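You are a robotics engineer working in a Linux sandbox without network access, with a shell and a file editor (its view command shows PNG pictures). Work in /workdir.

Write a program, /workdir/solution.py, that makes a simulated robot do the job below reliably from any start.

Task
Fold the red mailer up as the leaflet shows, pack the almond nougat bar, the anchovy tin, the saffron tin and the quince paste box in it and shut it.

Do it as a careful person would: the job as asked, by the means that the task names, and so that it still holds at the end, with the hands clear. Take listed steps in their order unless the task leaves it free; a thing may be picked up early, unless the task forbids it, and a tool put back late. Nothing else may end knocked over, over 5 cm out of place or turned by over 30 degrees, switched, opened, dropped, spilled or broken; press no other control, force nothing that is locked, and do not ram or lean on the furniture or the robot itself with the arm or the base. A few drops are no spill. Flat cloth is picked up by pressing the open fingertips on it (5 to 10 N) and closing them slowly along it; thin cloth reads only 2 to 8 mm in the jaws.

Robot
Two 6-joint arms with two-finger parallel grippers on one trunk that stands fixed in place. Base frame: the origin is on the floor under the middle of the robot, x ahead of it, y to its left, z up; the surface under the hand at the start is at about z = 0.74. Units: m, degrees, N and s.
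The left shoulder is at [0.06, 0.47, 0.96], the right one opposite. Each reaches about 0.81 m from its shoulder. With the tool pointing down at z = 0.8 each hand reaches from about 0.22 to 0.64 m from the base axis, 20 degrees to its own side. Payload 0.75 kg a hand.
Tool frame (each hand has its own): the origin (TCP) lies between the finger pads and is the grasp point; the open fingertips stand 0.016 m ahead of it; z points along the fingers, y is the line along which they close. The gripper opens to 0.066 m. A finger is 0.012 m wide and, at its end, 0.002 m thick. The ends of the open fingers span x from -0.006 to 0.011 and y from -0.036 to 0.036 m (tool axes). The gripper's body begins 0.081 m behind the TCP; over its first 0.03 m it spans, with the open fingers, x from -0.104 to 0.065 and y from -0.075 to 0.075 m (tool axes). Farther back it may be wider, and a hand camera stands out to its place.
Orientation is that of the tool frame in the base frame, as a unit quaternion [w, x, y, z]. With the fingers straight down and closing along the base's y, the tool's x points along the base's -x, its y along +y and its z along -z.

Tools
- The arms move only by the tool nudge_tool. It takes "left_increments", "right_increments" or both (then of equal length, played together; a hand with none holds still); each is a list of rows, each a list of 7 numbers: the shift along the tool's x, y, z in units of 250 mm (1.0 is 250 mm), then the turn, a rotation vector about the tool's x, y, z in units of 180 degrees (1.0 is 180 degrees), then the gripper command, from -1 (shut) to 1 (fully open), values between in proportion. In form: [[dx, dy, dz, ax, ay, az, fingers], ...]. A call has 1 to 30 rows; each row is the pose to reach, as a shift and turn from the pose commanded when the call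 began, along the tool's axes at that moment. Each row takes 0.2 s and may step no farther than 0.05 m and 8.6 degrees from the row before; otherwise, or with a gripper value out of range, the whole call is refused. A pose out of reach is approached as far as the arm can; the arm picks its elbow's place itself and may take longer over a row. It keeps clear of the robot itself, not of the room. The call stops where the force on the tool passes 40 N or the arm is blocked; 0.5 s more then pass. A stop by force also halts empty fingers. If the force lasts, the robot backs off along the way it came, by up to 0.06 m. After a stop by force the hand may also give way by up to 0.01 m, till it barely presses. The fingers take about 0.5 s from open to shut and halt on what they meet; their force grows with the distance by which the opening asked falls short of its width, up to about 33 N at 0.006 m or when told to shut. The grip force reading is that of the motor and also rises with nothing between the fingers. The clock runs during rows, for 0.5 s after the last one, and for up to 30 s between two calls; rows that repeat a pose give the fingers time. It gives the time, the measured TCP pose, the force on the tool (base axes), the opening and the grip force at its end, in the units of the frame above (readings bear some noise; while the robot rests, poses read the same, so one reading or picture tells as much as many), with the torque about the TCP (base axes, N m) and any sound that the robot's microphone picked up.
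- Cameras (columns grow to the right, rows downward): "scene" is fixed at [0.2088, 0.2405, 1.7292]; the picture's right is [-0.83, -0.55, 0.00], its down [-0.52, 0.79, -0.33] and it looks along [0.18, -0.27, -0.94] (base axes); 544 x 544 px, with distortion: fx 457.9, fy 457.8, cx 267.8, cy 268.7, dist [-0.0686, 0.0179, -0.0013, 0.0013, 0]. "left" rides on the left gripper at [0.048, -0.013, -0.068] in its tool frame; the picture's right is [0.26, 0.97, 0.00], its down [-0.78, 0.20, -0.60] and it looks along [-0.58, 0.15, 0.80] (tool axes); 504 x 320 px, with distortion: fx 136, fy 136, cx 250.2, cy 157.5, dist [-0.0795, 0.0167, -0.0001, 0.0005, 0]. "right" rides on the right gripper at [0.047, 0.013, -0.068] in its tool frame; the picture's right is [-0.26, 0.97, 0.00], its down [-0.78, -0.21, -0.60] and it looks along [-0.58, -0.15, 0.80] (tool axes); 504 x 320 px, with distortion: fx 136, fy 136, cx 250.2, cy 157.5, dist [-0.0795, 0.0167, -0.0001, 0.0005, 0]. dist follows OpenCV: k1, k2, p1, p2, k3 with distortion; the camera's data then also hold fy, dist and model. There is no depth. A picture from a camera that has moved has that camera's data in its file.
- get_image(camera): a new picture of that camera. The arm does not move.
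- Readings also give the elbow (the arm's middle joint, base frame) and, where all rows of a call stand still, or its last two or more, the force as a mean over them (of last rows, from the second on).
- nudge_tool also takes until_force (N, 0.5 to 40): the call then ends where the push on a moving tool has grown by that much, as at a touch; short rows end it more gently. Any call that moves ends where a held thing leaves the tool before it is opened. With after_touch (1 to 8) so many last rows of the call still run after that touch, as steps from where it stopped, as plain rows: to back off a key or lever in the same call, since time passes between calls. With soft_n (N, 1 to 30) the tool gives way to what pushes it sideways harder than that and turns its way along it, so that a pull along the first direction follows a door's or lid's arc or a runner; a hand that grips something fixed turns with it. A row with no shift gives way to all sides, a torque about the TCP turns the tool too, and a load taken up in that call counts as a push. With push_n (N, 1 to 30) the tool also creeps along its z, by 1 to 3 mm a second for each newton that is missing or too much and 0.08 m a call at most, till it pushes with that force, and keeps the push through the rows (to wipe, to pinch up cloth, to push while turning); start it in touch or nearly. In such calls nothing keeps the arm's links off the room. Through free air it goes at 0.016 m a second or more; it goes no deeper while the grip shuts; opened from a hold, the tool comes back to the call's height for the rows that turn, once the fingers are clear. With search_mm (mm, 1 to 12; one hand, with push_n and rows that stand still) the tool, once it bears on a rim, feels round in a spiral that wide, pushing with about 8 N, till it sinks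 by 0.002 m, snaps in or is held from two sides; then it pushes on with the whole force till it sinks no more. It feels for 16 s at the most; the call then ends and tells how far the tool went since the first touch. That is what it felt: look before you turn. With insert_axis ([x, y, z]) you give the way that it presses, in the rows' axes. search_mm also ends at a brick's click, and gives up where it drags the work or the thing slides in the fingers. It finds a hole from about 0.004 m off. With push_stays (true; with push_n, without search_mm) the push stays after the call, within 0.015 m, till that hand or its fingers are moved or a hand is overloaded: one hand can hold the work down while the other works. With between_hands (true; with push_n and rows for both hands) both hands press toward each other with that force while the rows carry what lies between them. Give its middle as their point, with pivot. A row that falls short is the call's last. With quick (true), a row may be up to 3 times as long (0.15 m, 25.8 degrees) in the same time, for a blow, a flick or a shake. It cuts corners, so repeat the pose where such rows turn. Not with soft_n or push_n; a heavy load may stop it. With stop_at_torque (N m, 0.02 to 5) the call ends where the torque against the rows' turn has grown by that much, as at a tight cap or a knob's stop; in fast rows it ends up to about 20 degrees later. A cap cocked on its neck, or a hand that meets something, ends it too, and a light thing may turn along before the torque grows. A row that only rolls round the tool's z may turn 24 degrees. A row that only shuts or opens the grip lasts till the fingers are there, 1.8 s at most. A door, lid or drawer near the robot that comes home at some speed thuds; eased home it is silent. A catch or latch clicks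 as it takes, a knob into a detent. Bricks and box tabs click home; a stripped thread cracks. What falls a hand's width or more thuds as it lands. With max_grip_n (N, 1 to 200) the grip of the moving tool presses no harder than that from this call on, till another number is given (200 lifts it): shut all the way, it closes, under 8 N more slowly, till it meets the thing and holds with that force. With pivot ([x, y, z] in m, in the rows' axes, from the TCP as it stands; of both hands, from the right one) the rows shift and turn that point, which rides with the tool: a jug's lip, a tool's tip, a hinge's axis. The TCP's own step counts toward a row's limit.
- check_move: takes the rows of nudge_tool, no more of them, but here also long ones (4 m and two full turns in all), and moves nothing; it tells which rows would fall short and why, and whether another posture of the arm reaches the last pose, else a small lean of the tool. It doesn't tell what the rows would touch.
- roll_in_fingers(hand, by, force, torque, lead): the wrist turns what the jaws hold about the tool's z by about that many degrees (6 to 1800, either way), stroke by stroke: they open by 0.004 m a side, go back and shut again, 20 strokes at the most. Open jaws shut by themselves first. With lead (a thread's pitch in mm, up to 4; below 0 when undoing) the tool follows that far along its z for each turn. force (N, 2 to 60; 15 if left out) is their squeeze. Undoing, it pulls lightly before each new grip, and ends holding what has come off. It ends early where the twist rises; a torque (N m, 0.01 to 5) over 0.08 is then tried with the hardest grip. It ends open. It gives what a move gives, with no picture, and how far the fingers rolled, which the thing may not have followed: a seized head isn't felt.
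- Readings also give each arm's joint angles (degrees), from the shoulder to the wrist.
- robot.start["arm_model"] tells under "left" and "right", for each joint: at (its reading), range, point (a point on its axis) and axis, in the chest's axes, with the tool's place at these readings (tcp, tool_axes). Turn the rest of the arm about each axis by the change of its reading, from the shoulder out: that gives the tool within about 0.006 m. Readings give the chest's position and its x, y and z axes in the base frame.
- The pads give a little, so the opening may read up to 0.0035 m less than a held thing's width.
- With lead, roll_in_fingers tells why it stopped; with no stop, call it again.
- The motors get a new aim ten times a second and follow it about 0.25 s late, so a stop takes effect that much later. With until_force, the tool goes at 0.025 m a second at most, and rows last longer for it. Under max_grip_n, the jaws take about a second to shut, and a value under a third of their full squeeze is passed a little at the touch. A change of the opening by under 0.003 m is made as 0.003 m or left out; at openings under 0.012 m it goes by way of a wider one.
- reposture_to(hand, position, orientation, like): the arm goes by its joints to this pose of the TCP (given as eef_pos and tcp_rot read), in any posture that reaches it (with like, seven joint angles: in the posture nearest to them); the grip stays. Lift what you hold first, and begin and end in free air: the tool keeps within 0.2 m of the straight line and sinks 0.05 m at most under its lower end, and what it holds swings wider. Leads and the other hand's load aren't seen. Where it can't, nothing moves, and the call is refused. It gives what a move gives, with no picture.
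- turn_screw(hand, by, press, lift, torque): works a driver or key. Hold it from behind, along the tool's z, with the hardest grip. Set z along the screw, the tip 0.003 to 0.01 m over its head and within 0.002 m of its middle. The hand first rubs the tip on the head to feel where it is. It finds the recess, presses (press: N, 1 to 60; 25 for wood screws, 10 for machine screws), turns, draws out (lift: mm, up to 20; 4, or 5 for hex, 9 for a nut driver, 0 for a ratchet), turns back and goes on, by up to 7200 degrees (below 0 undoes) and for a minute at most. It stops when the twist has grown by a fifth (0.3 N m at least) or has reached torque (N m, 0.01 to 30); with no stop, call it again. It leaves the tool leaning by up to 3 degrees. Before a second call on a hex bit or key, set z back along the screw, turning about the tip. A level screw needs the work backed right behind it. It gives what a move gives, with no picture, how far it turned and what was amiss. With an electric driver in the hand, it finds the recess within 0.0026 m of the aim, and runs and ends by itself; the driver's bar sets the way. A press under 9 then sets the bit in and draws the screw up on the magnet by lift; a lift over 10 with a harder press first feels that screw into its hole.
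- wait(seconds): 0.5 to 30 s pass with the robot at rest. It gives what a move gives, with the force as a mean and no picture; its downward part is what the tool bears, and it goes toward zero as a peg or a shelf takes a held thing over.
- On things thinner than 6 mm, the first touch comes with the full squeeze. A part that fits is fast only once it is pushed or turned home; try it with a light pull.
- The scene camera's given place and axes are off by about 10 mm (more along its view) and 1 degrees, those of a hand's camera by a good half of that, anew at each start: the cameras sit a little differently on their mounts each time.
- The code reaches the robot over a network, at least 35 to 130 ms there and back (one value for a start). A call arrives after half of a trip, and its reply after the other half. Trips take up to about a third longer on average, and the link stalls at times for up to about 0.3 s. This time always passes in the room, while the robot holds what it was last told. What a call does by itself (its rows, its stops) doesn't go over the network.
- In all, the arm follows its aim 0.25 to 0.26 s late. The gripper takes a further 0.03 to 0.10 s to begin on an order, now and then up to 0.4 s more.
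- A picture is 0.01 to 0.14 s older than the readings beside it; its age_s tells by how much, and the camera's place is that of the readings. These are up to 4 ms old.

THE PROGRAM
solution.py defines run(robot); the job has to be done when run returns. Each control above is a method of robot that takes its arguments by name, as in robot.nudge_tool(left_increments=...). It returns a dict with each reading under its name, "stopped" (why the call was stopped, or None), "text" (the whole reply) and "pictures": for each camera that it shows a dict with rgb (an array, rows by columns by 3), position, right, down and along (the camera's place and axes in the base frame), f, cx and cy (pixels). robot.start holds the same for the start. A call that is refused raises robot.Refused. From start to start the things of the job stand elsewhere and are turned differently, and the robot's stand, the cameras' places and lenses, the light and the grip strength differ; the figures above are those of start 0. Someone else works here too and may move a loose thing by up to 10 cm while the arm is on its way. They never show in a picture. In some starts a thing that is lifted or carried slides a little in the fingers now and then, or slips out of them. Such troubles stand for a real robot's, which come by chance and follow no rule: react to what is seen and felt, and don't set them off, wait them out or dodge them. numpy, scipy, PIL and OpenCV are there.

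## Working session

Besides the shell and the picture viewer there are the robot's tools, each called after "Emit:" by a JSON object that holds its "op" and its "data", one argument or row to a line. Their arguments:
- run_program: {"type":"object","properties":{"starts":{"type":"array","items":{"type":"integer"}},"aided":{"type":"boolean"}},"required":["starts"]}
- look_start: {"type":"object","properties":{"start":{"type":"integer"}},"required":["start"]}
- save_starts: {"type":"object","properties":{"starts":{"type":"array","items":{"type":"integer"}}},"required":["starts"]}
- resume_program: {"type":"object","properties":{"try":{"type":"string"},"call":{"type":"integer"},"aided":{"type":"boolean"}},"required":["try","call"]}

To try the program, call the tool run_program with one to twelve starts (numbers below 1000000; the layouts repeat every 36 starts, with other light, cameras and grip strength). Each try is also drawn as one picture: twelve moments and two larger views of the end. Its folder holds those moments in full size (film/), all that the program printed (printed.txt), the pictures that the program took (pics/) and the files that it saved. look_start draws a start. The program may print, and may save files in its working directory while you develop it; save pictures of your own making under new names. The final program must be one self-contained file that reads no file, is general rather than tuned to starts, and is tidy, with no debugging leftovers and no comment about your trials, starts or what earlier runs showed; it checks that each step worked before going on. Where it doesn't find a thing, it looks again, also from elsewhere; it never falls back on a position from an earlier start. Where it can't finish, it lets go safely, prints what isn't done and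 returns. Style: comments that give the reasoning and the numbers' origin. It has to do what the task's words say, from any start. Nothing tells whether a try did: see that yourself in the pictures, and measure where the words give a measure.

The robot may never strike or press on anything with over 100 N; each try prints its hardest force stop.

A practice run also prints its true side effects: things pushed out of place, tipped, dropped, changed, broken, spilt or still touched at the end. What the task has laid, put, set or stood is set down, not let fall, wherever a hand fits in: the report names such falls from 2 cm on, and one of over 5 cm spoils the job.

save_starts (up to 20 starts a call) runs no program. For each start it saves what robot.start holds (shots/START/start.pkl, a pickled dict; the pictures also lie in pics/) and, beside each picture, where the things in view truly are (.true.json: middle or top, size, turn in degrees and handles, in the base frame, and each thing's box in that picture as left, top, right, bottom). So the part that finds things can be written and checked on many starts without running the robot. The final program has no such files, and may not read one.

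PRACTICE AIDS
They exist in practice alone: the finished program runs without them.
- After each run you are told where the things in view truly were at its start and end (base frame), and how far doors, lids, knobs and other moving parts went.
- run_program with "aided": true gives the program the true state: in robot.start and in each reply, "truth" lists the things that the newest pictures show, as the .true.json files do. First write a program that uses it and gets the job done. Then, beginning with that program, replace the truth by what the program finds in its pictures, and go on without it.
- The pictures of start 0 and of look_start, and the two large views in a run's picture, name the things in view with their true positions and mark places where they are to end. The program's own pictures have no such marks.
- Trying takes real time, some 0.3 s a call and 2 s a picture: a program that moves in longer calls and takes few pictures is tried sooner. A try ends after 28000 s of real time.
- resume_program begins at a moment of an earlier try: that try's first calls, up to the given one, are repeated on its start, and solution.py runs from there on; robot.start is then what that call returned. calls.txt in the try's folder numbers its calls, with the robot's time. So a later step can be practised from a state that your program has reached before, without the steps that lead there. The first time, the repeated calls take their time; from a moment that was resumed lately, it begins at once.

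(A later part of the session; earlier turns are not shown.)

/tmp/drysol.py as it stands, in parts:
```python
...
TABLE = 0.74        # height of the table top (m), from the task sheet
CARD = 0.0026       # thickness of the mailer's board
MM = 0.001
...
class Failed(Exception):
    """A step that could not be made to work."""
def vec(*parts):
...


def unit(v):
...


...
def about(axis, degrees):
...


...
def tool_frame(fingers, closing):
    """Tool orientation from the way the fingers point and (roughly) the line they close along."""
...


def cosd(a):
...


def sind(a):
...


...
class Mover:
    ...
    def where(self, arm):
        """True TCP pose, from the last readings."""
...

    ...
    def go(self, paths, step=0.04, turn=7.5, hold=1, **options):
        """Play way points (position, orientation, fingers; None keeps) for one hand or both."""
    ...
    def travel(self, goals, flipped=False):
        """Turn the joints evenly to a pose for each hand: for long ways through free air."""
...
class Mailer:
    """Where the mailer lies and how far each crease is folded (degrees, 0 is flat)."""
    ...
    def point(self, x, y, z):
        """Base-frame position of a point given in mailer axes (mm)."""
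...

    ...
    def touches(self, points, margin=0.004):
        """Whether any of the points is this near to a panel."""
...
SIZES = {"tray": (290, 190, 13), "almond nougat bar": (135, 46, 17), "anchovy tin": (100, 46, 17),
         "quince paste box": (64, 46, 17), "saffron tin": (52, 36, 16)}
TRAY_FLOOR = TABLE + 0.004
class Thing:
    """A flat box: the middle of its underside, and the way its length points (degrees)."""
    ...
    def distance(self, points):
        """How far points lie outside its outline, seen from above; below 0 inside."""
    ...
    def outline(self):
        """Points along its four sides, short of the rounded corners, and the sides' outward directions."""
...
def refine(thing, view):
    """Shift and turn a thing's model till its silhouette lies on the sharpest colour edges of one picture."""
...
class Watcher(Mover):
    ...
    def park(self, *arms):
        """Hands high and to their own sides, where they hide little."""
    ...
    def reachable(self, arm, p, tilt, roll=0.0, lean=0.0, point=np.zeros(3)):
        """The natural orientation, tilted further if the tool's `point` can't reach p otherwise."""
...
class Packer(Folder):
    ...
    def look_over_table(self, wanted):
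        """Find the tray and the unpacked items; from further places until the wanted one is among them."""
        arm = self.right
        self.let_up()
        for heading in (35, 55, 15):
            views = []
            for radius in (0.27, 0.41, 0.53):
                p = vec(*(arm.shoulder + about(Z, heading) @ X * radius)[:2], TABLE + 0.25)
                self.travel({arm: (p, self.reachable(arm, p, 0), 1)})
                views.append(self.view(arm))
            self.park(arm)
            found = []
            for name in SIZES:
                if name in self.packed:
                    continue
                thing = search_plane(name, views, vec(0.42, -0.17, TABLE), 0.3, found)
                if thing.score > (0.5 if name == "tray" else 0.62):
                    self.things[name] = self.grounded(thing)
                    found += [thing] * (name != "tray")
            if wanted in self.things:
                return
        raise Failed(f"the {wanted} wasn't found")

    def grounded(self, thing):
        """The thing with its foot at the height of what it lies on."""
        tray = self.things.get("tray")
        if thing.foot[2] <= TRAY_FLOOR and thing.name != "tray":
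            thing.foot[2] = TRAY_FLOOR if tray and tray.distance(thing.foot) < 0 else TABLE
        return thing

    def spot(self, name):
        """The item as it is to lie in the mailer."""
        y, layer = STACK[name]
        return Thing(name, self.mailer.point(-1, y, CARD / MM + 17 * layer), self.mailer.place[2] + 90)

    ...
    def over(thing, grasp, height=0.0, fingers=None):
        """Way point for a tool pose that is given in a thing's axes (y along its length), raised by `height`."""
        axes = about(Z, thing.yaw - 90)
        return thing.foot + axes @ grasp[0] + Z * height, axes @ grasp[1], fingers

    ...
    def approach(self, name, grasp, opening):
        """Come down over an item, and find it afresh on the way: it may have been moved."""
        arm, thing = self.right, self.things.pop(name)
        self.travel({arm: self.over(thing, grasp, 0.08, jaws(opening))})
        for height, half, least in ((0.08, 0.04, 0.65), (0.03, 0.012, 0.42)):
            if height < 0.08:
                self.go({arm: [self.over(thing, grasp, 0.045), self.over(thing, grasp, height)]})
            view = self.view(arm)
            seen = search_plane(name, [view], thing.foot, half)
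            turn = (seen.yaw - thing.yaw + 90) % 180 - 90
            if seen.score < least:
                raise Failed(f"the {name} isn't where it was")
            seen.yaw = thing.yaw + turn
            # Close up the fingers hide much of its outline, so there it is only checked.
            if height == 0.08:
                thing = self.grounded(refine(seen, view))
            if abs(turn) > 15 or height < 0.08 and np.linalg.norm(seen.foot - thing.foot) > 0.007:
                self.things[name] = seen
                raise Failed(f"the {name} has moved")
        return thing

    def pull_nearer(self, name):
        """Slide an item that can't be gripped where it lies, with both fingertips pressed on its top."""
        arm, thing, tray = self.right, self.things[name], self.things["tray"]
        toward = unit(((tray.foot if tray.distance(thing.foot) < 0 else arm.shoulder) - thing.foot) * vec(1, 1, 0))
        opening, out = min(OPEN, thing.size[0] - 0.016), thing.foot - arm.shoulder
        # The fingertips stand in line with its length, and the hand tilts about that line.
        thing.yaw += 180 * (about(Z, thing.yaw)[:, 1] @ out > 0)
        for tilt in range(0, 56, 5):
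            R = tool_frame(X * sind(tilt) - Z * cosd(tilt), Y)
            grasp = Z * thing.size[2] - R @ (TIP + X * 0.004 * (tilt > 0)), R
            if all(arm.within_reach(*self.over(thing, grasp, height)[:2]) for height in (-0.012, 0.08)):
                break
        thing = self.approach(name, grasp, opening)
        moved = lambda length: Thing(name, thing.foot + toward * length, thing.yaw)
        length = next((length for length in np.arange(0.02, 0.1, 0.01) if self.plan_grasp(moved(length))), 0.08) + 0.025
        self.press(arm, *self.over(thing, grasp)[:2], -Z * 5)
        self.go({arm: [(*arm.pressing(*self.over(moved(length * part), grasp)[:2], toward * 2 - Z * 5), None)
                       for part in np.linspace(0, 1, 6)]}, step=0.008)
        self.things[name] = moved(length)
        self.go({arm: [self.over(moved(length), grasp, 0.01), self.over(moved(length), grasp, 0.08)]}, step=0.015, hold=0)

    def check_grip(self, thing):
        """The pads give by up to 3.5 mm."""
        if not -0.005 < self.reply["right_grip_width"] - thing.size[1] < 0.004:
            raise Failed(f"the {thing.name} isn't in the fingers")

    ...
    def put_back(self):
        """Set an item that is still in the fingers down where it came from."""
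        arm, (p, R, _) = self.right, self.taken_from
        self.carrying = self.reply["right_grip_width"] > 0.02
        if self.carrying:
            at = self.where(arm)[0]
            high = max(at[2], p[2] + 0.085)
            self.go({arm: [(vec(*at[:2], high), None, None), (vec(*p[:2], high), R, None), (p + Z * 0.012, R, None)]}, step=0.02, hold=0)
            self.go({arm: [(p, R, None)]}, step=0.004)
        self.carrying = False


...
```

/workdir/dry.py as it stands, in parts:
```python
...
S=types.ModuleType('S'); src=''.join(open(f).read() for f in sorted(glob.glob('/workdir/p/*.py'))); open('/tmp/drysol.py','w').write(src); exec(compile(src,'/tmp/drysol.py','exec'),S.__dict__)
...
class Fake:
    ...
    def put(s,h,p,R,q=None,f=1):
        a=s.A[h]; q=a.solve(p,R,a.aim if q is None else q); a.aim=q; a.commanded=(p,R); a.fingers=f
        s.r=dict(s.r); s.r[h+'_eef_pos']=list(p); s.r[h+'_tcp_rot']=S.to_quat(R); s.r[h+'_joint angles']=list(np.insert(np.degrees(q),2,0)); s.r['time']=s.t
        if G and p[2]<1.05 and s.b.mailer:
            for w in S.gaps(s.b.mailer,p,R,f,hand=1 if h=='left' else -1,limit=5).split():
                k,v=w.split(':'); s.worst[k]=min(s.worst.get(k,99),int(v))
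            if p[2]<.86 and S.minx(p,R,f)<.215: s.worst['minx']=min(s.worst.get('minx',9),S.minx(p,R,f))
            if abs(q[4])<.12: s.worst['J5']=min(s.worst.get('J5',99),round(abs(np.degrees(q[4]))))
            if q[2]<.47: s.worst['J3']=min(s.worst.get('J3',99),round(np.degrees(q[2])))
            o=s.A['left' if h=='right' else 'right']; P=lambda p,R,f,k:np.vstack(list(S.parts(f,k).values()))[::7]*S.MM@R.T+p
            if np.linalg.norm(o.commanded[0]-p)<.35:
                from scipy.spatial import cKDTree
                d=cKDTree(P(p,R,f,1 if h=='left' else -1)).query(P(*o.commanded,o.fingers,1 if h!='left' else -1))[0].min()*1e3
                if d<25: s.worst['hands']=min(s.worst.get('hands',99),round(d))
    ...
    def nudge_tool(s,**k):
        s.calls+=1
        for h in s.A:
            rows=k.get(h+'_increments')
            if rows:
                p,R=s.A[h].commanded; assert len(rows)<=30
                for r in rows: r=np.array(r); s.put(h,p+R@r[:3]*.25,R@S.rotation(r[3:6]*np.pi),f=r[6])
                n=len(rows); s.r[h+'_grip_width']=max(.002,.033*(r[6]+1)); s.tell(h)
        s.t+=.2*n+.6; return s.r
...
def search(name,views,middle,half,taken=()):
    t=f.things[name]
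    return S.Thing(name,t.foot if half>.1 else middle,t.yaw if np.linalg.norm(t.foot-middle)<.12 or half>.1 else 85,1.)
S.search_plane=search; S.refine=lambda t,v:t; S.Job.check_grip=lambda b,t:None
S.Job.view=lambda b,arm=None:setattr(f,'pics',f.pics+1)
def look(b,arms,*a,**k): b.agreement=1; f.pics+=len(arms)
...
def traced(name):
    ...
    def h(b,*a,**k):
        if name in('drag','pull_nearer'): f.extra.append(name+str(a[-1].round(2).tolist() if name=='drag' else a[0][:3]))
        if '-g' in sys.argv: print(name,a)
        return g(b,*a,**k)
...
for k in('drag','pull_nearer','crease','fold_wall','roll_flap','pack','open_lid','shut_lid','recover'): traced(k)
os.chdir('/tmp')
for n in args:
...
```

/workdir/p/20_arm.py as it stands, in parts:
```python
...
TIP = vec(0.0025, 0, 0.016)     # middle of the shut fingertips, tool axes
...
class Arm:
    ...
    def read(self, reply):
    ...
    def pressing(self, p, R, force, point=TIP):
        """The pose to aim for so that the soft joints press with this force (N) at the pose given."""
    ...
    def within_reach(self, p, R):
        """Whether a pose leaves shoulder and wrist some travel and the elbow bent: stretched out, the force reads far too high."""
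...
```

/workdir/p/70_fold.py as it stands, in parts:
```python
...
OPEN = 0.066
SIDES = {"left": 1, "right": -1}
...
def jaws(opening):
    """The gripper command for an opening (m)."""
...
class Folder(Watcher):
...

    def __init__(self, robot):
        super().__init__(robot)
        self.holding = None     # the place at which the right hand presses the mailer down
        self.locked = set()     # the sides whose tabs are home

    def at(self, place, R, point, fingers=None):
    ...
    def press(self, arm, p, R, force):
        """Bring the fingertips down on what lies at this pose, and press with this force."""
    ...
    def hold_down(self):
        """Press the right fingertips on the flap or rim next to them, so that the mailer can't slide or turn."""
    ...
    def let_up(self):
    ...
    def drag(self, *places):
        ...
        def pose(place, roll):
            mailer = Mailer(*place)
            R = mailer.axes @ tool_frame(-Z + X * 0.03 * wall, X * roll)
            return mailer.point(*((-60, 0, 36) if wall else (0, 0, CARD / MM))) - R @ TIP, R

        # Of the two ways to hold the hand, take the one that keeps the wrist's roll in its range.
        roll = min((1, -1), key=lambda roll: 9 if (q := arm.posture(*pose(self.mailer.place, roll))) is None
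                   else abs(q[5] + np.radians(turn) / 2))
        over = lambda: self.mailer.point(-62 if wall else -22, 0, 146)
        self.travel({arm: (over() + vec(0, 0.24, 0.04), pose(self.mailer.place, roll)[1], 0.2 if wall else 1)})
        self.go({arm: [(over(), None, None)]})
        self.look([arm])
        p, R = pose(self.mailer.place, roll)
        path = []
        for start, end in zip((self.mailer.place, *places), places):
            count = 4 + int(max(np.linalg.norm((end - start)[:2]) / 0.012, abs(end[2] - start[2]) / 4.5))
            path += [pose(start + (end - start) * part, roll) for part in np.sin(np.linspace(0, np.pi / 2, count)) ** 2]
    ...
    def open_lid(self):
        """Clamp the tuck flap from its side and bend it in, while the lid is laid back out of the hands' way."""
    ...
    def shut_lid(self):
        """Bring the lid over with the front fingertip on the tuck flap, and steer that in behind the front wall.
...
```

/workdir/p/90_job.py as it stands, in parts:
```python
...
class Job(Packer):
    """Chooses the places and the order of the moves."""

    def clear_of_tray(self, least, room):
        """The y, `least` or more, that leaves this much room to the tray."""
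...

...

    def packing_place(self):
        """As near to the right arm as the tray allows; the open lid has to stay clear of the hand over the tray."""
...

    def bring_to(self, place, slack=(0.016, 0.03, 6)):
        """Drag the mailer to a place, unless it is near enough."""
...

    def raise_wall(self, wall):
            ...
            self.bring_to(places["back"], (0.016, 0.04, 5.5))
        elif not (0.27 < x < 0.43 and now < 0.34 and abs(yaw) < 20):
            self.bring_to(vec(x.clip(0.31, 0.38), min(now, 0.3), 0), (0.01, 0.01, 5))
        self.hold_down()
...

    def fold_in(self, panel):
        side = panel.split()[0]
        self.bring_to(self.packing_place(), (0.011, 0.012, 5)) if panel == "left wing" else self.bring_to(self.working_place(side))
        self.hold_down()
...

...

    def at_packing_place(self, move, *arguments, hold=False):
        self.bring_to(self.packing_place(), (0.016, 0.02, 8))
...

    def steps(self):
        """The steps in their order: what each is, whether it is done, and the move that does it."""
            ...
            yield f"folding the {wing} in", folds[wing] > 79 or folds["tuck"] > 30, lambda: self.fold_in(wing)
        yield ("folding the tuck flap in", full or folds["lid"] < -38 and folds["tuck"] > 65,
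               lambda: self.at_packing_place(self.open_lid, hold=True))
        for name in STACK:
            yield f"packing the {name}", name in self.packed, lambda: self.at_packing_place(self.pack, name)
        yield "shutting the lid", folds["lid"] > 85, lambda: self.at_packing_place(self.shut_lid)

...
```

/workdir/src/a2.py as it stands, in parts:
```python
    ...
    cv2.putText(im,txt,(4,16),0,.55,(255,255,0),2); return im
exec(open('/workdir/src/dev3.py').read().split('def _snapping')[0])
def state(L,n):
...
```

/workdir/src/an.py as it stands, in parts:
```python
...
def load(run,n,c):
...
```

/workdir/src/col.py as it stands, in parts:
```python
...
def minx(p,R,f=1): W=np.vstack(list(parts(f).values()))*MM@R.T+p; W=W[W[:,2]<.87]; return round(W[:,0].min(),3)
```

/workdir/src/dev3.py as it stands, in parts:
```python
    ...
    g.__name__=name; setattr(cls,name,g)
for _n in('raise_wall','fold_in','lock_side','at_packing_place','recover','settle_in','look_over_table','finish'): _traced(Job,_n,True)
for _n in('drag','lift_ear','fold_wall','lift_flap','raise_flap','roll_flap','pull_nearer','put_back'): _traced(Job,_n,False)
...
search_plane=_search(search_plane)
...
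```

Emit:
{"op": "run_program", "data": {
  "starts": [0]
}}

```text
start 0: the program ran to its end; ended at 14 s after 108 calls; force stops 0; side effects: none; picture: runs/044_start0/film.png
truly, at the start (base frame, m): red mailer middle [0.35, 0.148, 0.741], turned -80.0 degrees; almond nougat bar middle [0.328, -0.225, 0.752], turned 67.0 degrees; red mailer inside top [0.354, 0.149, 0.743], turned -80.0 degrees; anchovy tin middle [0.4, -0.255, 0.752], turned 67.0 degrees; saffron tin middle [0.476, -0.333, 0.752], turned 157.0 degrees; quince paste box middle [0.508, -0.255, 0.752], turned 157.0 degrees; red mailer right outer wall middle [0.372, 0.023, 0.741], turned to -0.0 degrees (shut 90.0, open 0.0); red mailer right front ear middle [0.286, 0.014, 0.741], turned to -0.0 degrees (shut 90.0, open 0.0); red mailer right wall top middle [0.378, -0.009, 0.741], turned to 0.0 degrees (shut 90.0, open 0.0); red mailer front wall middle [0.264, 0.133, 0.741], turned to 0.0 degrees (shut 90.0, open 0.0); red mailer right back ear middle [0.457, 0.044, 0.741], turned to 0.0 degrees (shut 90.0, open 0.0); red mailer right inner wall middle [0.384, -0.04, 0.741], turned to 0.0 degrees (shut 90.0, open 0.0); red mailer back wall middle [0.437, 0.164, 0.741], turned to -0.0 degrees (shut 90.0, open 0.0); black treats tray middle [0.418, -0.263, 0.746], turned 67.0 degrees; red mailer left outer wall middle [0.328, 0.274, 0.741], turned to -0.0 degrees (shut 90.0, open 0.0); red mailer right lid wing middle [0.542, 0.072, 0.741], turned to 0.0 degrees (shut 90.0, open 0.0)
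truly, at the end (base frame, m): red mailer middle [0.35, 0.148, 0.741], turned -80.0 degrees; almond nougat bar middle [0.328, -0.225, 0.752], turned 67.0 degrees; red mailer inside top [0.354, 0.149, 0.743], turned -80.0 degrees; anchovy tin middle [0.4, -0.255, 0.752], turned 67.0 degrees; saffron tin middle [0.476, -0.333, 0.752], turned 157.0 degrees; quince paste box middle [0.508, -0.255, 0.752], turned 157.0 degrees; red mailer left inner wall middle [0.316, 0.337, 0.741], turned to 0.0 degrees (shut 90.0, open 0.0); red mailer left wall top middle [0.322, 0.306, 0.741], turned to 0.0 degrees (shut 90.0, open 0.0); red mailer left outer wall middle [0.328, 0.274, 0.741], turned to -0.0 degrees (shut 90.0, open 0.0); red mailer left front ear middle [0.243, 0.252, 0.741], turned to -0.0 degrees (shut 90.0, open 0.0); red mailer left back ear middle [0.414, 0.283, 0.741], turned to 0.0 degrees (shut 90.0, open 0.0); black treats tray middle [0.418, -0.263, 0.746], turned 67.0 degrees; red mailer left lid wing middle [0.504, 0.286, 0.741], turned to 0.0 degrees (shut 90.0, open 0.0); red mailer front wall middle [0.264, 0.133, 0.741], turned to 0.0 degrees (shut 90.0, open 0.0); red mailer back wall middle [0.437, 0.164, 0.741], turned to -0.0 degrees (shut 90.0, open 0.0); red mailer lid middle [0.522, 0.179, 0.741], turned to -0.0 degrees (shut 90.0, open 0.0)
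truly, parts that move: red mailer right outer wall turns from 90 (shut) to 0 (open) degrees: -0 at the start, -0 to -0 on the way, -0 at the end; red mailer right front ear turns from 90 (shut) to 0 (open) degrees: -0 at the start, -0 to -0 on the way, -0 at the end; red mailer right wall top turns from 90 (shut) to 0 (open) degrees: 0 at the start, 0 to 0 on the way, 0 at the end; red mailer front wall turns from 90 (shut) to 0 (open) degrees: 0 at the start, 0 to 0 on the way, 0 at the end; red mailer right back ear turns from 90 (shut) to 0 (open) degrees: 0 at the start, 0 to 0 on the way, 0 at the end; red mailer right inner wall turns from 90 (shut) to 0 (open) degrees: 0 at the start, 0 to 0 on the way, 0 at the end; red mailer back wall turns from 90 (shut) to 0 (open) degrees: -0 at the start, -0 to -0 on the way, -0 at the end; red mailer left outer wall turns from 90 (shut) to 0 (open) degrees: -0 at the start, -0 to -0 on the way, -0 at the end
right hand would fall short: row 12, 13, 14, 15, 16, 17, 18, 19, 20, 21, 22, 23, 24, 25 (row 12: the arm would meet the robot's body; short by 0.008 m and 0.0 degrees; no clear posture reaches the last pose from here)
```

View /workdir/v/a.png

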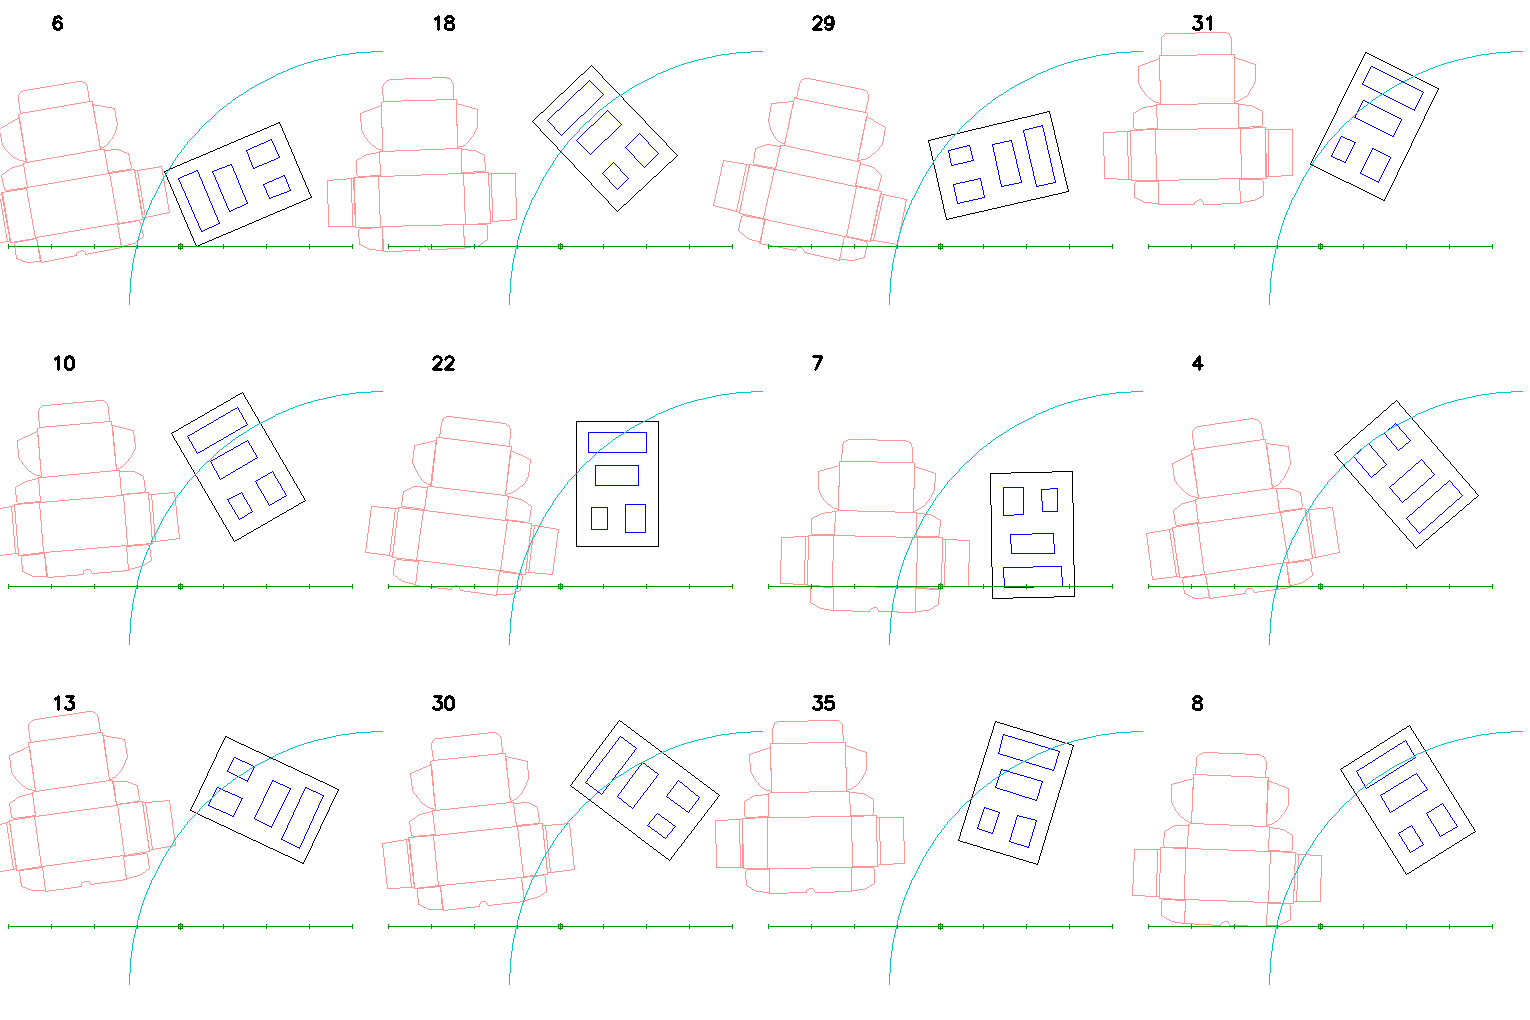

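```bash
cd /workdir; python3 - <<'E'
exec(open('/workdir/src/a2.py').read())
import re,itertools
O=pickle.load(open('/workdir/runs/044_start0/probe.pkl','rb'))
for key,g in itertools.groupby(O,key=lambda o:o[:3]):
    line=[]
    for name,y,z,nm,R,xs,r in g:
        m=re.search(r'\(row (\d+): ([^;]*); short by ([\d.]+)',r['text'])
        if m: x=xs[int(m[1])-1]; line.append(f"{nm}:{x+.008:.3f}/{minx(vec(x+.008,y,TABLE+.016+z),R):.3f}{'' if 'body' in m[2] else '?'}")
        else: line.append(nm+':free')
    print(key,*line)
E
```

```text
('right', -0.35, 0.0) roll0:0.240/0.175 roll90:0.256/0.180 roll-90:0.256/0.180 roll135:0.248/0.157 tilt:0.256/0.180
('right', -0.35, 0.04) roll0:0.200/0.135 roll90:0.240/0.179 roll-90:0.240/0.179 roll135:0.232/0.170 tilt:0.240/0.164
('right', -0.35, 0.08) roll0:0.192/0.165 roll90:0.224/0.166 roll-90:0.224/0.166 roll135:0.208/0.151 tilt:0.224/0.163
('right', -0.2, 0.0) roll0:0.240/0.175 roll90:0.256/0.180 roll-90:0.256/0.180 roll135:0.248/0.157 tilt:0.256/0.180
('right', -0.2, 0.04) roll0:0.200/0.135 roll90:0.240/0.179 roll-90:0.240/0.179 roll135:0.232/0.170 tilt:0.240/0.164
('right', -0.2, 0.08) roll0:0.192/0.165 roll90:0.224/0.166 roll-90:0.224/0.166 roll135:0.208/0.151 tilt:0.224/0.163
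('right', -0.05, 0.0) roll0:0.240/0.175 roll90:0.256/0.180 roll-90:0.256/0.180 roll135:0.248/0.157 tilt:0.256/0.180
('right', -0.05, 0.04) roll0:0.200/0.135 roll90:0.240/0.179 roll-90:0.240/0.179 roll135:0.232/0.170 tilt:0.240/0.164
('right', -0.05, 0.08) roll0:0.192/0.165 roll90:0.224/0.166 roll-90:0.224/0.166 roll135:0.208/0.151 tilt:0.224/0.163
('right', 0.08, 0.0) roll0:0.328/0.263? roll90:0.328/0.252? roll-90:0.328/0.252? roll135:0.328/0.237? tilt:0.256/0.180
('right', 0.08, 0.04) roll0:0.328/0.263? roll90:0.328/0.267? roll-90:0.328/0.267? roll135:0.328/0.266? tilt:0.240/0.164
('right', 0.08, 0.08) roll0:0.328/0.301? roll90:0.328/0.270? roll-90:0.328/0.270? roll135:0.328/0.271? tilt:0.224/0.163
('left', 0.35, 0.0) roll0:0.240/0.175 roll90:0.256/0.180 roll-90:0.256/0.180 roll135:0.256/0.165 tilt:0.256/0.180
('left', 0.35, 0.04) roll0:0.200/0.135 roll90:0.240/0.179 roll-90:0.240/0.179 roll135:0.232/0.170 tilt:0.240/0.164
('left', 0.35, 0.08) roll0:0.192/0.165 roll90:0.224/0.166 roll-90:0.224/0.166 roll135:0.208/0.151 tilt:0.224/0.163
('left', 0.2, 0.0) roll0:0.240/0.175 roll90:0.256/0.180 roll-90:0.256/0.180 roll135:0.328/0.237? tilt:0.256/0.180
('left', 0.2, 0.04) roll0:0.200/0.135 roll90:0.240/0.179 roll-90:0.240/0.179 roll135:0.328/0.266? tilt:0.240/0.164
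('left', 0.2, 0.08) roll0:0.192/0.165 roll90:0.224/0.166 roll-90:0.224/0.166 roll135:0.328/0.271? tilt:0.224/0.163
('left', 0.05, 0.0) roll0:0.240/0.175 roll90:0.256/0.180 roll-90:0.256/0.180 roll135:0.328/0.237? tilt:0.256/0.180
('left', 0.05, 0.04) roll0:0.200/0.135 roll90:0.240/0.179 roll-90:0.240/0.179 roll135:0.328/0.266? tilt:0.240/0.164
('left', 0.05, 0.08) roll0:0.192/0.165 roll90:0.224/0.166 roll-90:0.224/0.166 roll135:0.328/0.271? tilt:0.224/0.163
```

```bash
cd /workdir && cat > p/80_pack.py <<'E'


# ---------------------------------------------------------------- packing
# The fingers thicken so fast that they only fit in over the middle of the box, so the items are
# stacked there: three layers of 17 mm under a lid 55 mm above the floor.

# name: its place in the stack (mm to the left of the middle, layer)
STACK = {"anchovy tin": (0, 0), "quince paste box": (33, 1), "saffron tin": (-31, 1), "almond nougat bar": (0, 2)}
GRIP = 12   # N: enough for the heaviest item, and easy on the cartons
PLATFORM = 0.187, 0.85      # m: the robot lets no part of a hand be both behind this x and under this z


def hand_points(opening):
    """Points over a hand's fingers, the rail that they run on and its cameras (tool axes)."""
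    def block(*ranges):
        return np.stack(np.meshgrid(*[np.linspace(a, b, 2 + int((b - a) / 7)) for a, b in ranges]), -1).reshape(-1, 3) * MM

    parts = [block((-27, 27), (-78, 78), (-100, -73)), block((25, 67), (-27, 27), (-95, -64)), block((-106, -55), (-27, 27), (-135, -79))]
    for z in range(16, -70, -6):
        grown = min(1, (16 - z) / 55)
        finger = block((-2.5 - 23.5 * grown, 7.5 + 22.5 * grown), (0, 2 + 26 * grown), (z, z)) + Y * opening / 2
        parts += [finger, finger * vec(1, -1, 1)]
    return np.vstack(parts)


class Packer(Folder):
    """Finds the items and stacks them in the mailer."""

    def __init__(self, robot):
        super().__init__(robot)
        self.things = {}        # the tray, and the items that are known to lie somewhere
        self.packed = set()
        self.taken = None       # the hand that last gripped an item, and the pose at which it did

    def look_over_table(self, wanted):
        """Find the tray and the unpacked items; from further places until the wanted one is among them."""
        arm = self.right
        self.let_up()
        for heading in (35, 55, 15):
            views = []
            for radius in (0.27, 0.41, 0.53):
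                p = vec(*(arm.shoulder + about(Z, heading) @ X * radius)[:2], TABLE + 0.25)
                self.travel({arm: (p, self.reachable(arm, p, 0), 1)})
                views.append(self.view(arm))
            self.park(arm)
            found = []
            for name in SIZES:
                if name in self.packed:
                    continue
                thing = search_plane(name, views, vec(0.42, -0.14, TABLE), 0.32, found)
                if thing.score > (0.5 if name == "tray" else 0.62):
                    self.things[name] = self.grounded(thing)
                    found += [thing] * (name != "tray")
            if wanted in self.things:
                return
        raise Failed(f"the {wanted} wasn't found")

    def grounded(self, thing):
        """The thing with its foot at the height of what it lies on."""
        tray = self.things.get("tray")
        if thing.foot[2] <= TRAY_FLOOR and thing.name != "tray" and not self.in_mailer(thing):
            thing.foot[2] = TRAY_FLOOR if tray and tray.distance(thing.foot) < 0 else TABLE
        return thing

    def in_mailer(self, thing):
        return (np.abs((thing.foot - self.mailer.point(0, 0, 0)) @ self.mailer.axes)[:2] < (0.059, 0.098)).all()

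    def spot(self, name):
        """The item as it is to lie in the mailer."""
        y, layer = STACK[name]
        return Thing(name, self.mailer.point(-1, y, CARD / MM + 17 * layer), self.mailer.place[2] + 90)

    def beside(self, name):
        """The item on the table, in line with the stack and well clear of the right wall."""
        return Thing(name, self.mailer.point(-8, -190, 0), self.mailer.place[2] + 90)

    @staticmethod
    def over(thing, grasp, height=0.0, fingers=None):
        """Way point for a tool pose that is given in a thing's axes (y along its length), raised by `height`."""
        axes = about(Z, thing.yaw - 90)
        return thing.foot + axes @ grasp[0] + Z * height, axes @ grasp[1], fingers

    def fits(self, p, R, opening):
        """Whether a hand at this pose is clear of the mailer and of the robot's own platform."""
        points = p + hand_points(opening) @ R.T
        return not self.mailer.touches(points) and not (points[:, ::2] < PLATFORM).all(1).any()

    def serves(self, arm, thing, grasp, opening, heights=(0, 0.08)):
        poses = [self.over(thing, grasp, height)[:2] for height in heights]
        return all(arm.within_reach(*pose) for pose in poses) and all(self.fits(*pose, opening) for pose in poses)

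    def on_the_way(self, thing, goal):
        """The item at places between where it lies and its goal; it enters the mailer over the right wall."""
        end = self.beside(thing.name) if self.in_mailer(goal) and not self.in_mailer(thing) else goal
        return [Thing(thing.name, thing.foot + (end.foot - thing.foot) * part, thing.yaw + (end.yaw - thing.yaw) * part)
                for part in np.linspace(0, 1, 9)]

    def plan_grasp(self, arm, thing, goal):
        """A grip across the item's width that serves both where it lies and at its goal, or None.

        Of the item's two headings, `thing` is left with the one that the grip is meant for."""
        s, opening = SIDES[arm.name], thing.size[1] + 0.006
        turn = (thing.yaw - goal.yaw + 90) % 180 - 90
        for tilt, lean in sorted(((tilt, lean) for tilt in range(0, 41, 4) for lean in (0, -4, 4, -8, 8)),
                                 key=lambda pair: pair[0] + 4 * abs(pair[1])):
            # The gripper's narrow side is the lower one, and the lowest corner of a fingertip is 5 mm up.
            R = about(Y, lean) @ tool_frame(-Y * s * sind(tilt) - Z * cosd(tilt), X * s)
            grasp = Z * MM * (5 + 5 * sind(tilt) + 23 * abs(sind(lean))) - R @ TIP, R
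            if not self.serves(arm, goal, grasp, opening - 0.004, (0, TABLE + 0.08 - goal.foot[2])):
                continue
            for way in (turn, turn - 180 * np.sign(turn)):
                thing.yaw = goal.yaw + way
                if self.serves(arm, thing, grasp, opening) and all(arm.within_reach(*self.over(place, grasp, 0.04)[:2])
                                                                   for place in self.on_the_way(thing, goal)):
                    return grasp
        return None

    def plan(self, thing):
        """The hand, grip and goal for an item, or None. Where the tray keeps the mailer out of the
        right hand's reach, that hand sets the item down beside it, and the left one packs it."""
        options = [(self.right, self.spot)]
        if self.mailer.place[1] > 0.2:
            options = [(self.left, self.spot), (self.right, self.beside)]
        for arm, goal in options:
            if grasp := self.plan_grasp(arm, thing, goal(thing.name)):
                return arm, grasp, goal
        return None

    def approach(self, arm, name, grasp, opening):
        """Come down over an item, and find it afresh on the way: it may have been moved."""
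        thing = self.things.pop(name)
        self.park(self.left if arm is self.right else self.right)
        self.travel({arm: self.over(thing, grasp, 0.12, jaws(opening))})
        for heights, half, least in (((0.08,), 0.04, 0.65), ((0.045, 0.03), 0.012, 0.42)):
            self.go({arm: [self.over(thing, grasp, height) for height in heights]})
            view = self.view(arm)
            seen = search_plane(name, [view], thing.foot, half)
            turn = (seen.yaw - thing.yaw + 90) % 180 - 90
            if seen.score < least:
                raise Failed(f"the {name} isn't where it was")
            seen.yaw = thing.yaw + turn
            # Close up the fingers hide much of its outline, so there it is only checked.
            if half > 0.02:
                thing = self.grounded(refine(seen, view))
            if abs(turn) > 15 or np.linalg.norm((seen.foot - thing.foot)[:2]) > 0.007:
                self.things[name] = seen
                raise Failed(f"the {name} has moved")
        return thing

    def slide(self, name):
        """Slide an item that can't be gripped where it lies, with both fingertips pressed on its top."""
        arm, thing, tray = self.right, self.things[name], self.things["tray"]
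        toward = unit(((tray.foot if tray.distance(thing.foot) < 0 else vec(0.36, -0.2, 0)) - thing.foot) * vec(1, 1, 0))
        opening = min(OPEN, thing.size[0] - 0.016)
        # The fingertips stand in line with its length, and the hand tilts about that line, narrow side down.
        for tilt, half_turn in ((tilt, half_turn) for tilt in range(0, 56, 5) for half_turn in (0, 180)):
            R = about(Z, half_turn) @ tool_frame(X * sind(tilt) - Z * cosd(tilt), Y)
            grasp = Z * thing.size[2] - R @ (TIP + X * 0.004 * (tilt > 0)), R
            if self.serves(arm, thing, grasp, opening, (-0.012, 0.08)):
                break
        thing = self.approach(arm, name, grasp, opening)
        moved = lambda length: Thing(name, thing.foot + toward * length, thing.yaw)
        length = next((length for length in np.arange(0.02, 0.1, 0.01) if self.plan(moved(length))), 0.08) + 0.025
        self.press(arm, *self.over(thing, grasp)[:2], -Z * 5)
        self.go({arm: [(*arm.pressing(*self.over(moved(length * part), grasp)[:2], toward * 2 - Z * 5), None)
                       for part in np.linspace(0, 1, 6)]}, step=0.008)
        self.things[name] = moved(length)
        self.go({arm: [self.over(moved(length), grasp, 0.01), self.over(moved(length), grasp, 0.08)]}, step=0.015, hold=0)

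    def check_grip(self, arm, thing):
        """The pads give by up to 3.5 mm."""
        if not -0.005 < self.reply[arm.name + "_grip_width"] - thing.size[1] < 0.004:
            raise Failed(f"the {thing.name} isn't in the fingers")

    def find_in_mailer(self, arm, name, grasp):
        """Look for an item from above its spot. It counts as packed if the next one can be laid beside or on it."""
        spot = self.spot(name)
        self.go({arm: [self.over(spot, grasp, TABLE + 0.085 - spot.foot[2])]}, step=0.012)
        seen = search_plane(name, [self.view(arm)], spot.foot, 0.05)
        if seen.score > 0.55:
            off = (seen.foot - spot.foot) @ self.mailer.axes
            if (np.abs(off) < (0.012, 0.02 if STACK[name][0] == 0 else 0.008, 1)).all() and abs(sind(seen.yaw - spot.yaw)) < 0.35:
                self.packed.add(name)
            else:
                self.things[name] = seen
        self.go({arm: [self.over(spot, grasp, TABLE + 0.13 - spot.foot[2])]}, hold=0)

    def pack(self, name):
        """One move toward having this item in the mailer."""
        self.let_up()
        if name not in self.things:
            self.look_over_table(name)
        if not (plan := self.plan(self.things[name])):
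            return self.slide(name)
        arm, grasp, goal = plan
        width = self.things[name].size[1]
        thing = self.approach(arm, name, grasp, width + (0.008 if self.in_mailer(self.things[name]) else 0.015))
        self.go({arm: [self.over(thing, grasp)]}, step=0.007)
        self.go({arm: [(None, None, -1)]}, hold=3, max_grip_n=GRIP)
        self.check_grip(arm, thing)
        self.carrying, self.taken = True, (arm, *self.over(thing, grasp)[:2])
        try:
            self.carry(arm, thing, grasp, goal)
            self.go({arm: [self.over(goal(name), grasp, 0.012)]}, step=0.015, hold=0)
            self.go({arm: [self.over(goal(name), grasp, -0.0015)]}, step=0.004)
        except Failed:
            # One that slips out over the mailer is looked for there first.
            if self.reply[arm.name + "_grip_width"] > 0.02 or not self.in_mailer(Thing(name, self.where(arm)[0], 0)):
                raise
        self.carrying = False
        self.go({arm: [(None, None, jaws(width + 0.006))]}, hold=3, max_grip_n=200)
        if self.in_mailer(goal(name)):
            self.find_in_mailer(arm, name, grasp)
        else:
            self.go({arm: [self.over(goal(name), grasp, 0.02), self.over(goal(name), grasp, 0.12)]}, step=0.015, hold=0)
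            self.things[name] = goal(name)

    def carry(self, arm, thing, grasp, goal):
        """Take the item to above its goal, as low as is free, so that it wouldn't fall far."""
        name, way = thing.name, self.on_the_way(thing, goal(thing.name))
        level = lambda place, height: self.over(place, grasp, TABLE + height - place.foot[2])
        low = next((height for height in (0.036, 0.06) if height > thing.foot[2] - TABLE + 0.01
                    and all(self.fits(*level(place, height)[:2], thing.size[1] + 0.02) for place in way)
                    and not any(self.mailer.touches(place.outline()[0].reshape(-1, 3) * vec(1, 1, 0) + Z * (TABLE + height), 0.015)
                                for place in way)), 0.076)
        self.go({arm: [level(thing, low)]}, step=0.015, hold=0)
        self.go({arm: [level(place, low) for place in way[4::4]]}, step=0.025)
        self.check_grip(arm, thing)
        if self.in_mailer(goal(name)):
            self.go({arm: [level(way[-1], 0.076)]}, step=0.02)
            self.look([arm, None], moved=0.003)
            self.go({arm: [level(goal(name), 0.076)]}, step=0.02)
            self.look([arm], moved=0.002)
            self.go({arm: [level(goal(name), 0.07)]}, step=0.01, hold=0)
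            self.check_grip(arm, thing)

    def put_back(self):
        """Set an item that is still in the fingers down where it came from."""
        arm, p, R = self.taken
        self.carrying = self.reply[arm.name + "_grip_width"] > 0.02
        if self.carrying:
            at = self.where(arm)[0]
            high = max(at[2], p[2] + 0.085)
            self.go({arm: [(vec(*at[:2], high), None, None), (vec(*p[:2], high), R, None), (p + Z * 0.012, R, None)]}, step=0.02, hold=0)
            self.go({arm: [(p, R, None)]}, step=0.004)
        self.carrying = False
E
python3 - <<'E'
s=open('/workdir/p/90_job.py').read()
old=s[s.index("    def packing_place(self):"):s.index("    def bring_to")]
new='''    def lid_place(self):
        """As near to the right arm as the tray allows; the open lid has to stay clear of a hand over the items."""
        if self.nearest is None:
            items = [thing for name, thing in self.things.items() if name != "tray"]
            for y in np.arange(0.055, 0.2, 0.005):
                mailer = Mailer(0.35, y, -5)
                if (all(self.things["tray"].distance(mailer.point(x, -100, 0)) > 0.014 for x in range(-60, 61, 20)) and
                        all(np.linalg.norm(item.foot - mailer.point(x, -87, 0)) > 0.1 for x in range(60, 151, 30) for item in items)):
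                    break
            self.nearest = mailer.place
        return self.nearest

    def packing_place(self):
        """There, if the right hand reaches the floor from there. Otherwise, with room for an item between it and the tray."""
        near = self.lid_place()
        return near if near[1] < 0.105 else vec(0.365, self.clear_of_tray(0.24, 0.265), -5)

'''
s=s.replace(old,new)
s=s.replace('''    def clear_of_tray(self, least, room):''','''    def __init__(self, robot):
        super().__init__(robot)
        self.nearest = None     # the mailer's place for the lid's moves, once chosen

    def clear_of_tray(self, least, room):''')
s=s.replace('''self.bring_to(self.packing_place(), (0.011, 0.012, 5)) if panel''','''self.bring_to(self.lid_place(), (0.011, 0.012, 5)) if panel''')
old=s[s.index("    def at_packing_place"):s.index("    def steps")]
new='''    def fold_tuck_flap(self):
        self.bring_to(self.lid_place(), (0.016, 0.03, 8))
        self.hold_down()
        self.open_lid()

    def pack_in(self, name):
        self.bring_to(self.packing_place(), (0.016, 0.016, 8))
        self.pack(name)

    def close_up(self):
        self.bring_to(self.lid_place(), (0.02, 0.03, 8))
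        self.shut_lid()

'''
s=s.replace(old,new)
s=s.replace('''        yield ("folding the tuck flap in", full or folds["lid"] < -38 and folds["tuck"] > 65,
               lambda: self.at_packing_place(self.open_lid, hold=True))''','''        yield "folding the tuck flap in", full or folds["lid"] < -38 and folds["tuck"] > 65, self.fold_tuck_flap''')
s=s.replace("lambda: self.at_packing_place(self.pack, name)","lambda: self.pack_in(name)").replace("lambda: self.at_packing_place(self.shut_lid)","self.close_up")
s=s.replace('''        elif not (0.27 < x < 0.43 and now < 0.34 and abs(yaw) < 20):
            self.bring_to(vec(x.clip(0.31, 0.38), min(now, 0.3), 0), (0.01, 0.01, 5))''','''        elif not (0.275 < min(x, x + 0.185 * sind(yaw)) and x < 0.43 and now < 0.34 and abs(yaw) < 20):
            self.bring_to(vec(x.clip(0.32, 0.38), min(max(now, y), 0.3), 0), (0.02, 0.03, 5))''')
open('/workdir/p/90_job.py','w').write(s)
s=open('/workdir/p/70_fold.py').read()
s=s.replace('''            R = mailer.axes @ tool_frame(-Z + X * 0.03 * wall, X * roll)
            return mailer.point(*((-60, 0, 36) if wall else (0, 0, CARD / MM))) - R @ TIP, R''','''            R = mailer.axes @ (tool_frame(-Z + X * 0.03, X * roll) if wall else tool_frame(-Z, Y * roll))
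            return mailer.point(*((-60, 0, 36) if wall else (25, 0, CARD / MM))) - R @ TIP, R''')
s=s.replace("self.mailer.point(-62 if wall else -22, 0, 146)","self.mailer.point(-62 if wall else 15, 0, 146)")
open('/workdir/p/70_fold.py','w').write(s)
s=open('/workdir/src/dev3.py').read()
s=s.replace("'at_packing_place'","'fold_tuck_flap','pack_in','close_up'").replace("'pull_nearer'","'slide'")
open('/workdir/src/dev3.py','w').write(s)
s=open('/workdir/dry.py').read()
s=s.replace("pull_nearer","slide").replace("lambda b,t:None","lambda b,a,t:None").replace("S.minx(p,R,f)<.215","S.minx(p,R,f)<.19")
s=s.replace('''    t=f.things[name]
    return S.Thing(name,t.foot if half>.1 else middle,t.yaw if np.linalg.norm(t.foot-middle)<.12 or half>.1 else 85,1.)''','''    t=f.things[name]
    return S.Thing(name,t.foot if half>.1 else middle,t.yaw if half>.1 else sys._getframe(1).f_locals.get('thing',sys._getframe(1).f_locals.get('spot')).yaw,1.)''')
s=s.replace("os.chdir('/tmp')","""_pg=S.Job.plan
def plan(b,t):
    r=_pg(b,t)
    if r and sys._getframe(1).f_code.co_name=='pack': f.extra.append(f"{t.name[:3]}:{r[0].name[0]}{np.degrees(np.arccos(-r[1][1][2,2])):.0f}/{t.yaw-r[2](t.name).yaw:.0f}")
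    return r
S.Job.plan=plan
os.chdir('/tmp')""")
open('/workdir/dry.py','w').write(s)
E
cat > dryall.sh <<'E'
cd /workdir; (python3 dry.py $1 $(seq 0 17) > /tmp/d1.txt 2>&1 & python3 dry.py $1 $(seq 18 35) > /tmp/d2.txt 2>&1; wait); cat /tmp/d1.txt /tmp/d2.txt | sed 's/The mailer is folded, packed and shut./OK/; s/drag\[0.42, 0.1[0-9]*, -182.0\]//; s/calls [0-9]* pics [0-9]*//' | paste -sd' ' | sed 's/start /\n/g' | cut -c1-${2:-240}
E
bash dryall.sh
```

```text
0 [0.35, 0.148] 10.0 OK    t 757   drag[0.35, 0.06, -5.0] anc:r4/-18 qui:r12/72 saf:r0/72 alm:r4/-18 
1 [0.35, 0.197] -10.0 OK    t 758   drag[0.35, 0.06, -5.0] anc:r4/-12 qui:r12/-102 saf:r0/78 alm:r4/-12 
2 [0.304, 0.177] -8.0 OK    t 754   drag[0.35, 0.06, -5.0] anc:r4/-38 qui:r12/52 saf:r0/52 alm:r4/-38 
3 [0.293, 0.052] 10.0 OK    t 764   drag[0.35, 0.06, -5.0] anc:r4/76 qui:r12/-14 saf:r0/-14 alm:r4/76 
4 [0.296, 0.181] 8.0 OK    t 755   drag[0.35, 0.08, -5.0] anc:r12/46 qui:r20/-44 saf:r4/-44 alm:r12/46 
5 [0.344, 0.061] 10.0 OK    t 763   drag[0.35, 0.06, -5.0] anc:r4/-10 qui:r12/80 saf:r0/80 alm:r4/-10 
6 [0.29, 0.251] 10.0 OK    t 855   drag[0.35, 0.15, -5.0] drag[0.36, 0.31, -5.0] anc:r20/-62 anc:l0/0 qui:r20/28 qui:l0/0 saf:r20/28 saf:l0/0 alm:l0/-62 drag[0.35, 0.15, -5.0] 
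7 [0.253, 0.152] -1.0 OK    t 791  drag[0.32, 0.17, 0.0]  drag[0.35, 0.06, -5.0] anc:r4/6 qui:r12/-84 saf:r0/-84 slidealm alm:r4/6 
8 [0.314, 0.217] -2.0 OK    t 756   drag[0.35, 0.06, -5.0] anc:r4/37 qui:r12/-53 saf:r0/-53 alm:r6/37 
9 [0.349, 0.161] -12.0 OK    t 756   drag[0.35, 0.06, -5.0] anc:r4/7 qui:r12/-83 saf:r0/-83 alm:r4/7 
10 [0.341, 0.226] 5.0 OK    t 766   drag[0.35, 0.09, -5.0] anc:r12/35 qui:r24/-55 saf:r4/-55 slidealm alm:r12/35 
11 [0.299, 0.164] 7.0 OK    t 758   drag[0.35, 0.06, -5.0] anc:r4/32 qui:r12/-58 saf:r0/-58 alm:r4/32 
12 [0.252, 0.15] 2.0 OK    t 778  drag[0.32, 0.17, 0.0]  drag[0.35, 0.06, -5.0] anc:r4/-27 qui:r12/63 saf:r0/-117 alm:r4/-27 
13 [0.406, 0.235] 8.0 OK    t 759   drag[0.35, 0.09, -5.0] anc:r16/70 qui:r24/-20 saf:r8/-20 alm:r16/70 
14 [0.292, 0.162] -12.0 OK    t 776  drag[0.32, 0.17, 0.0]  drag[0.35, 0.06, -5.0] anc:r4/-75 qui:r12/15 saf:r0/15 alm:r4/-75 
15 [0.398, 0.219] -5.0 OK    t 775   drag[0.35, 0.06, -5.0] anc:r4/35 qui:r12/-55 saf:r0/-55 slidealm alm:r6/35 
16 [0.344, 0.172] 15.0 OK    t 760   drag[0.35, 0.06, -5.0] anc:r4/82 qui:r12/-8 saf:r0/-8 alm:r4/82 
17 [0.345, 0.259] -1.0 OK    t 759   drag[0.35, 0.06, -5.0] anc:r4/1 qui:r12/-89 saf:r0/-89 alm:r4/1 
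18 [0.303, 0.322] 2.0 OK    t 858  drag[0.42, 0.2, -182.0] drag[0.35, 0.16, -5.0] drag[0.36, 0.33, -5.0] anc:r28/49 anc:l0/0 qui:r28/-41 qui:l0/0 saf:r28/-41 saf:l0/0 alm:l28/49 drag[0.35, 0.16, -5.0] 
19 [0.347, 0.118] -4.0 OK    t 759   drag[0.35, 0.06, -5.0] anc:r4/30 qui:r12/-60 saf:r0/-60 alm:r4/30 
20 [0.342, 0.151] 15.0 OK    t 761   drag[0.35, 0.06, -5.0] anc:r4/-83 qui:r12/7 saf:r0/7 alm:r4/-83 
21 [0.29, 0.141] -13.0 OK    t 778  drag[0.32, 0.17, 0.0]  drag[0.35, 0.06, -5.0] anc:r4/-67 qui:r12/23 saf:r0/23 alm:r4/-67 
22 [0.302, 0.229] -7.0 OK    t 755   drag[0.35, 0.09, -5.0] anc:r12/5 qui:r24/-85 saf:r4/-85 alm:r12/5 
23 [0.304, 0.226] -1.0 OK    t 758   drag[0.35, 0.06, -5.0] anc:r4/6 qui:r12/-84 saf:r0/-84 alm:r4/6 
24 [0.247, 0.242] 10.0 OK    t 778  drag[0.32, 0.24, 0.0]  drag[0.35, 0.06, -5.0] anc:r4/-3 qui:r12/87 saf:r0/87 alm:r4/-3 
25 [0.262, 0.141] 4.0 OK    t 796  drag[0.32, 0.17, 0.0]  drag[0.35, 0.06, -5.0] anc:r4/85 slidequi qui:r16/-5 saf:r0/-5 alm:r4/85 
26 [0.303, 0.205] -3.0 OK    t 757   drag[0.35, 0.06, -5.0] anc:r4/10 qui:r12/-80 saf:r0/-80 alm:r4/10 
27 [0.251, 0.144] 12.0 OK    t 800  drag[0.32, 0.17, 0.0]  drag[0.35, 0.06, -5.0] anc:r4/83 qui:r12/-7 slidesaf saf:r8/-7 alm:r4/83 
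28 [0.361, 0.202] -3.0 OK    t 759   drag[0.35, 0.06, -5.0] anc:r4/23 qui:r12/-67 saf:r0/-67 alm:r4/23 
29 [0.297, 0.303] -12.0 OK    t 849  drag[0.32, 0.3, 0.0]  drag[0.35, 0.14, -5.0] drag[0.36, 0.3, -5.0] anc:r20/-72 anc:l0/0 qui:l4/18 saf:l12/18 alm:r20/-72 alm:l0/0 drag[0.35, 0.14, -5.0] 
30 [0.359, 0.191] 6.0 OK    t 760   drag[0.35, 0.06, -5.0] anc:r4/58 qui:r12/-32 saf:r0/-32 alm:r8/58 
31 [0.41, 0.284] 1.0 OK    t 863   drag[0.35, 0.14, -5.0] drag[0.36, 0.29, -5.0] anc:r16/-21 anc:l0/0 qui:r16/69 qui:l0/0 saf:l16/69 alm:r16/-21 alm:l0/0 drag[0.35, 0.14, -5.0] 
32 [0.405, 0.19] 9.0 OK    t 761   drag[0.35, 0.06, -5.0] anc:r4/70 qui:r12/-20 saf:r0/-20 alm:r4/70 
33 [0.3, 0.201] 1.0 OK    t 755   drag[0.35, 0.08, -5.0] anc:r12/-73 qui:r20/17 saf:r4/17 alm:r12/-73 
34 [0.302, 0.18] 9.0 OK    t 754   drag[0.35, 0.06, -5.0] anc:r8/29 qui:r16/-61 saf:r0/-61 alm:r8/29 
35 [0.391, 0.304] 1.0 OK    t 758   drag[0.35, 0.08, -5.0] anc:r12/-12 qui:r20/78 saf:r4/78 alm:r12/-12
```

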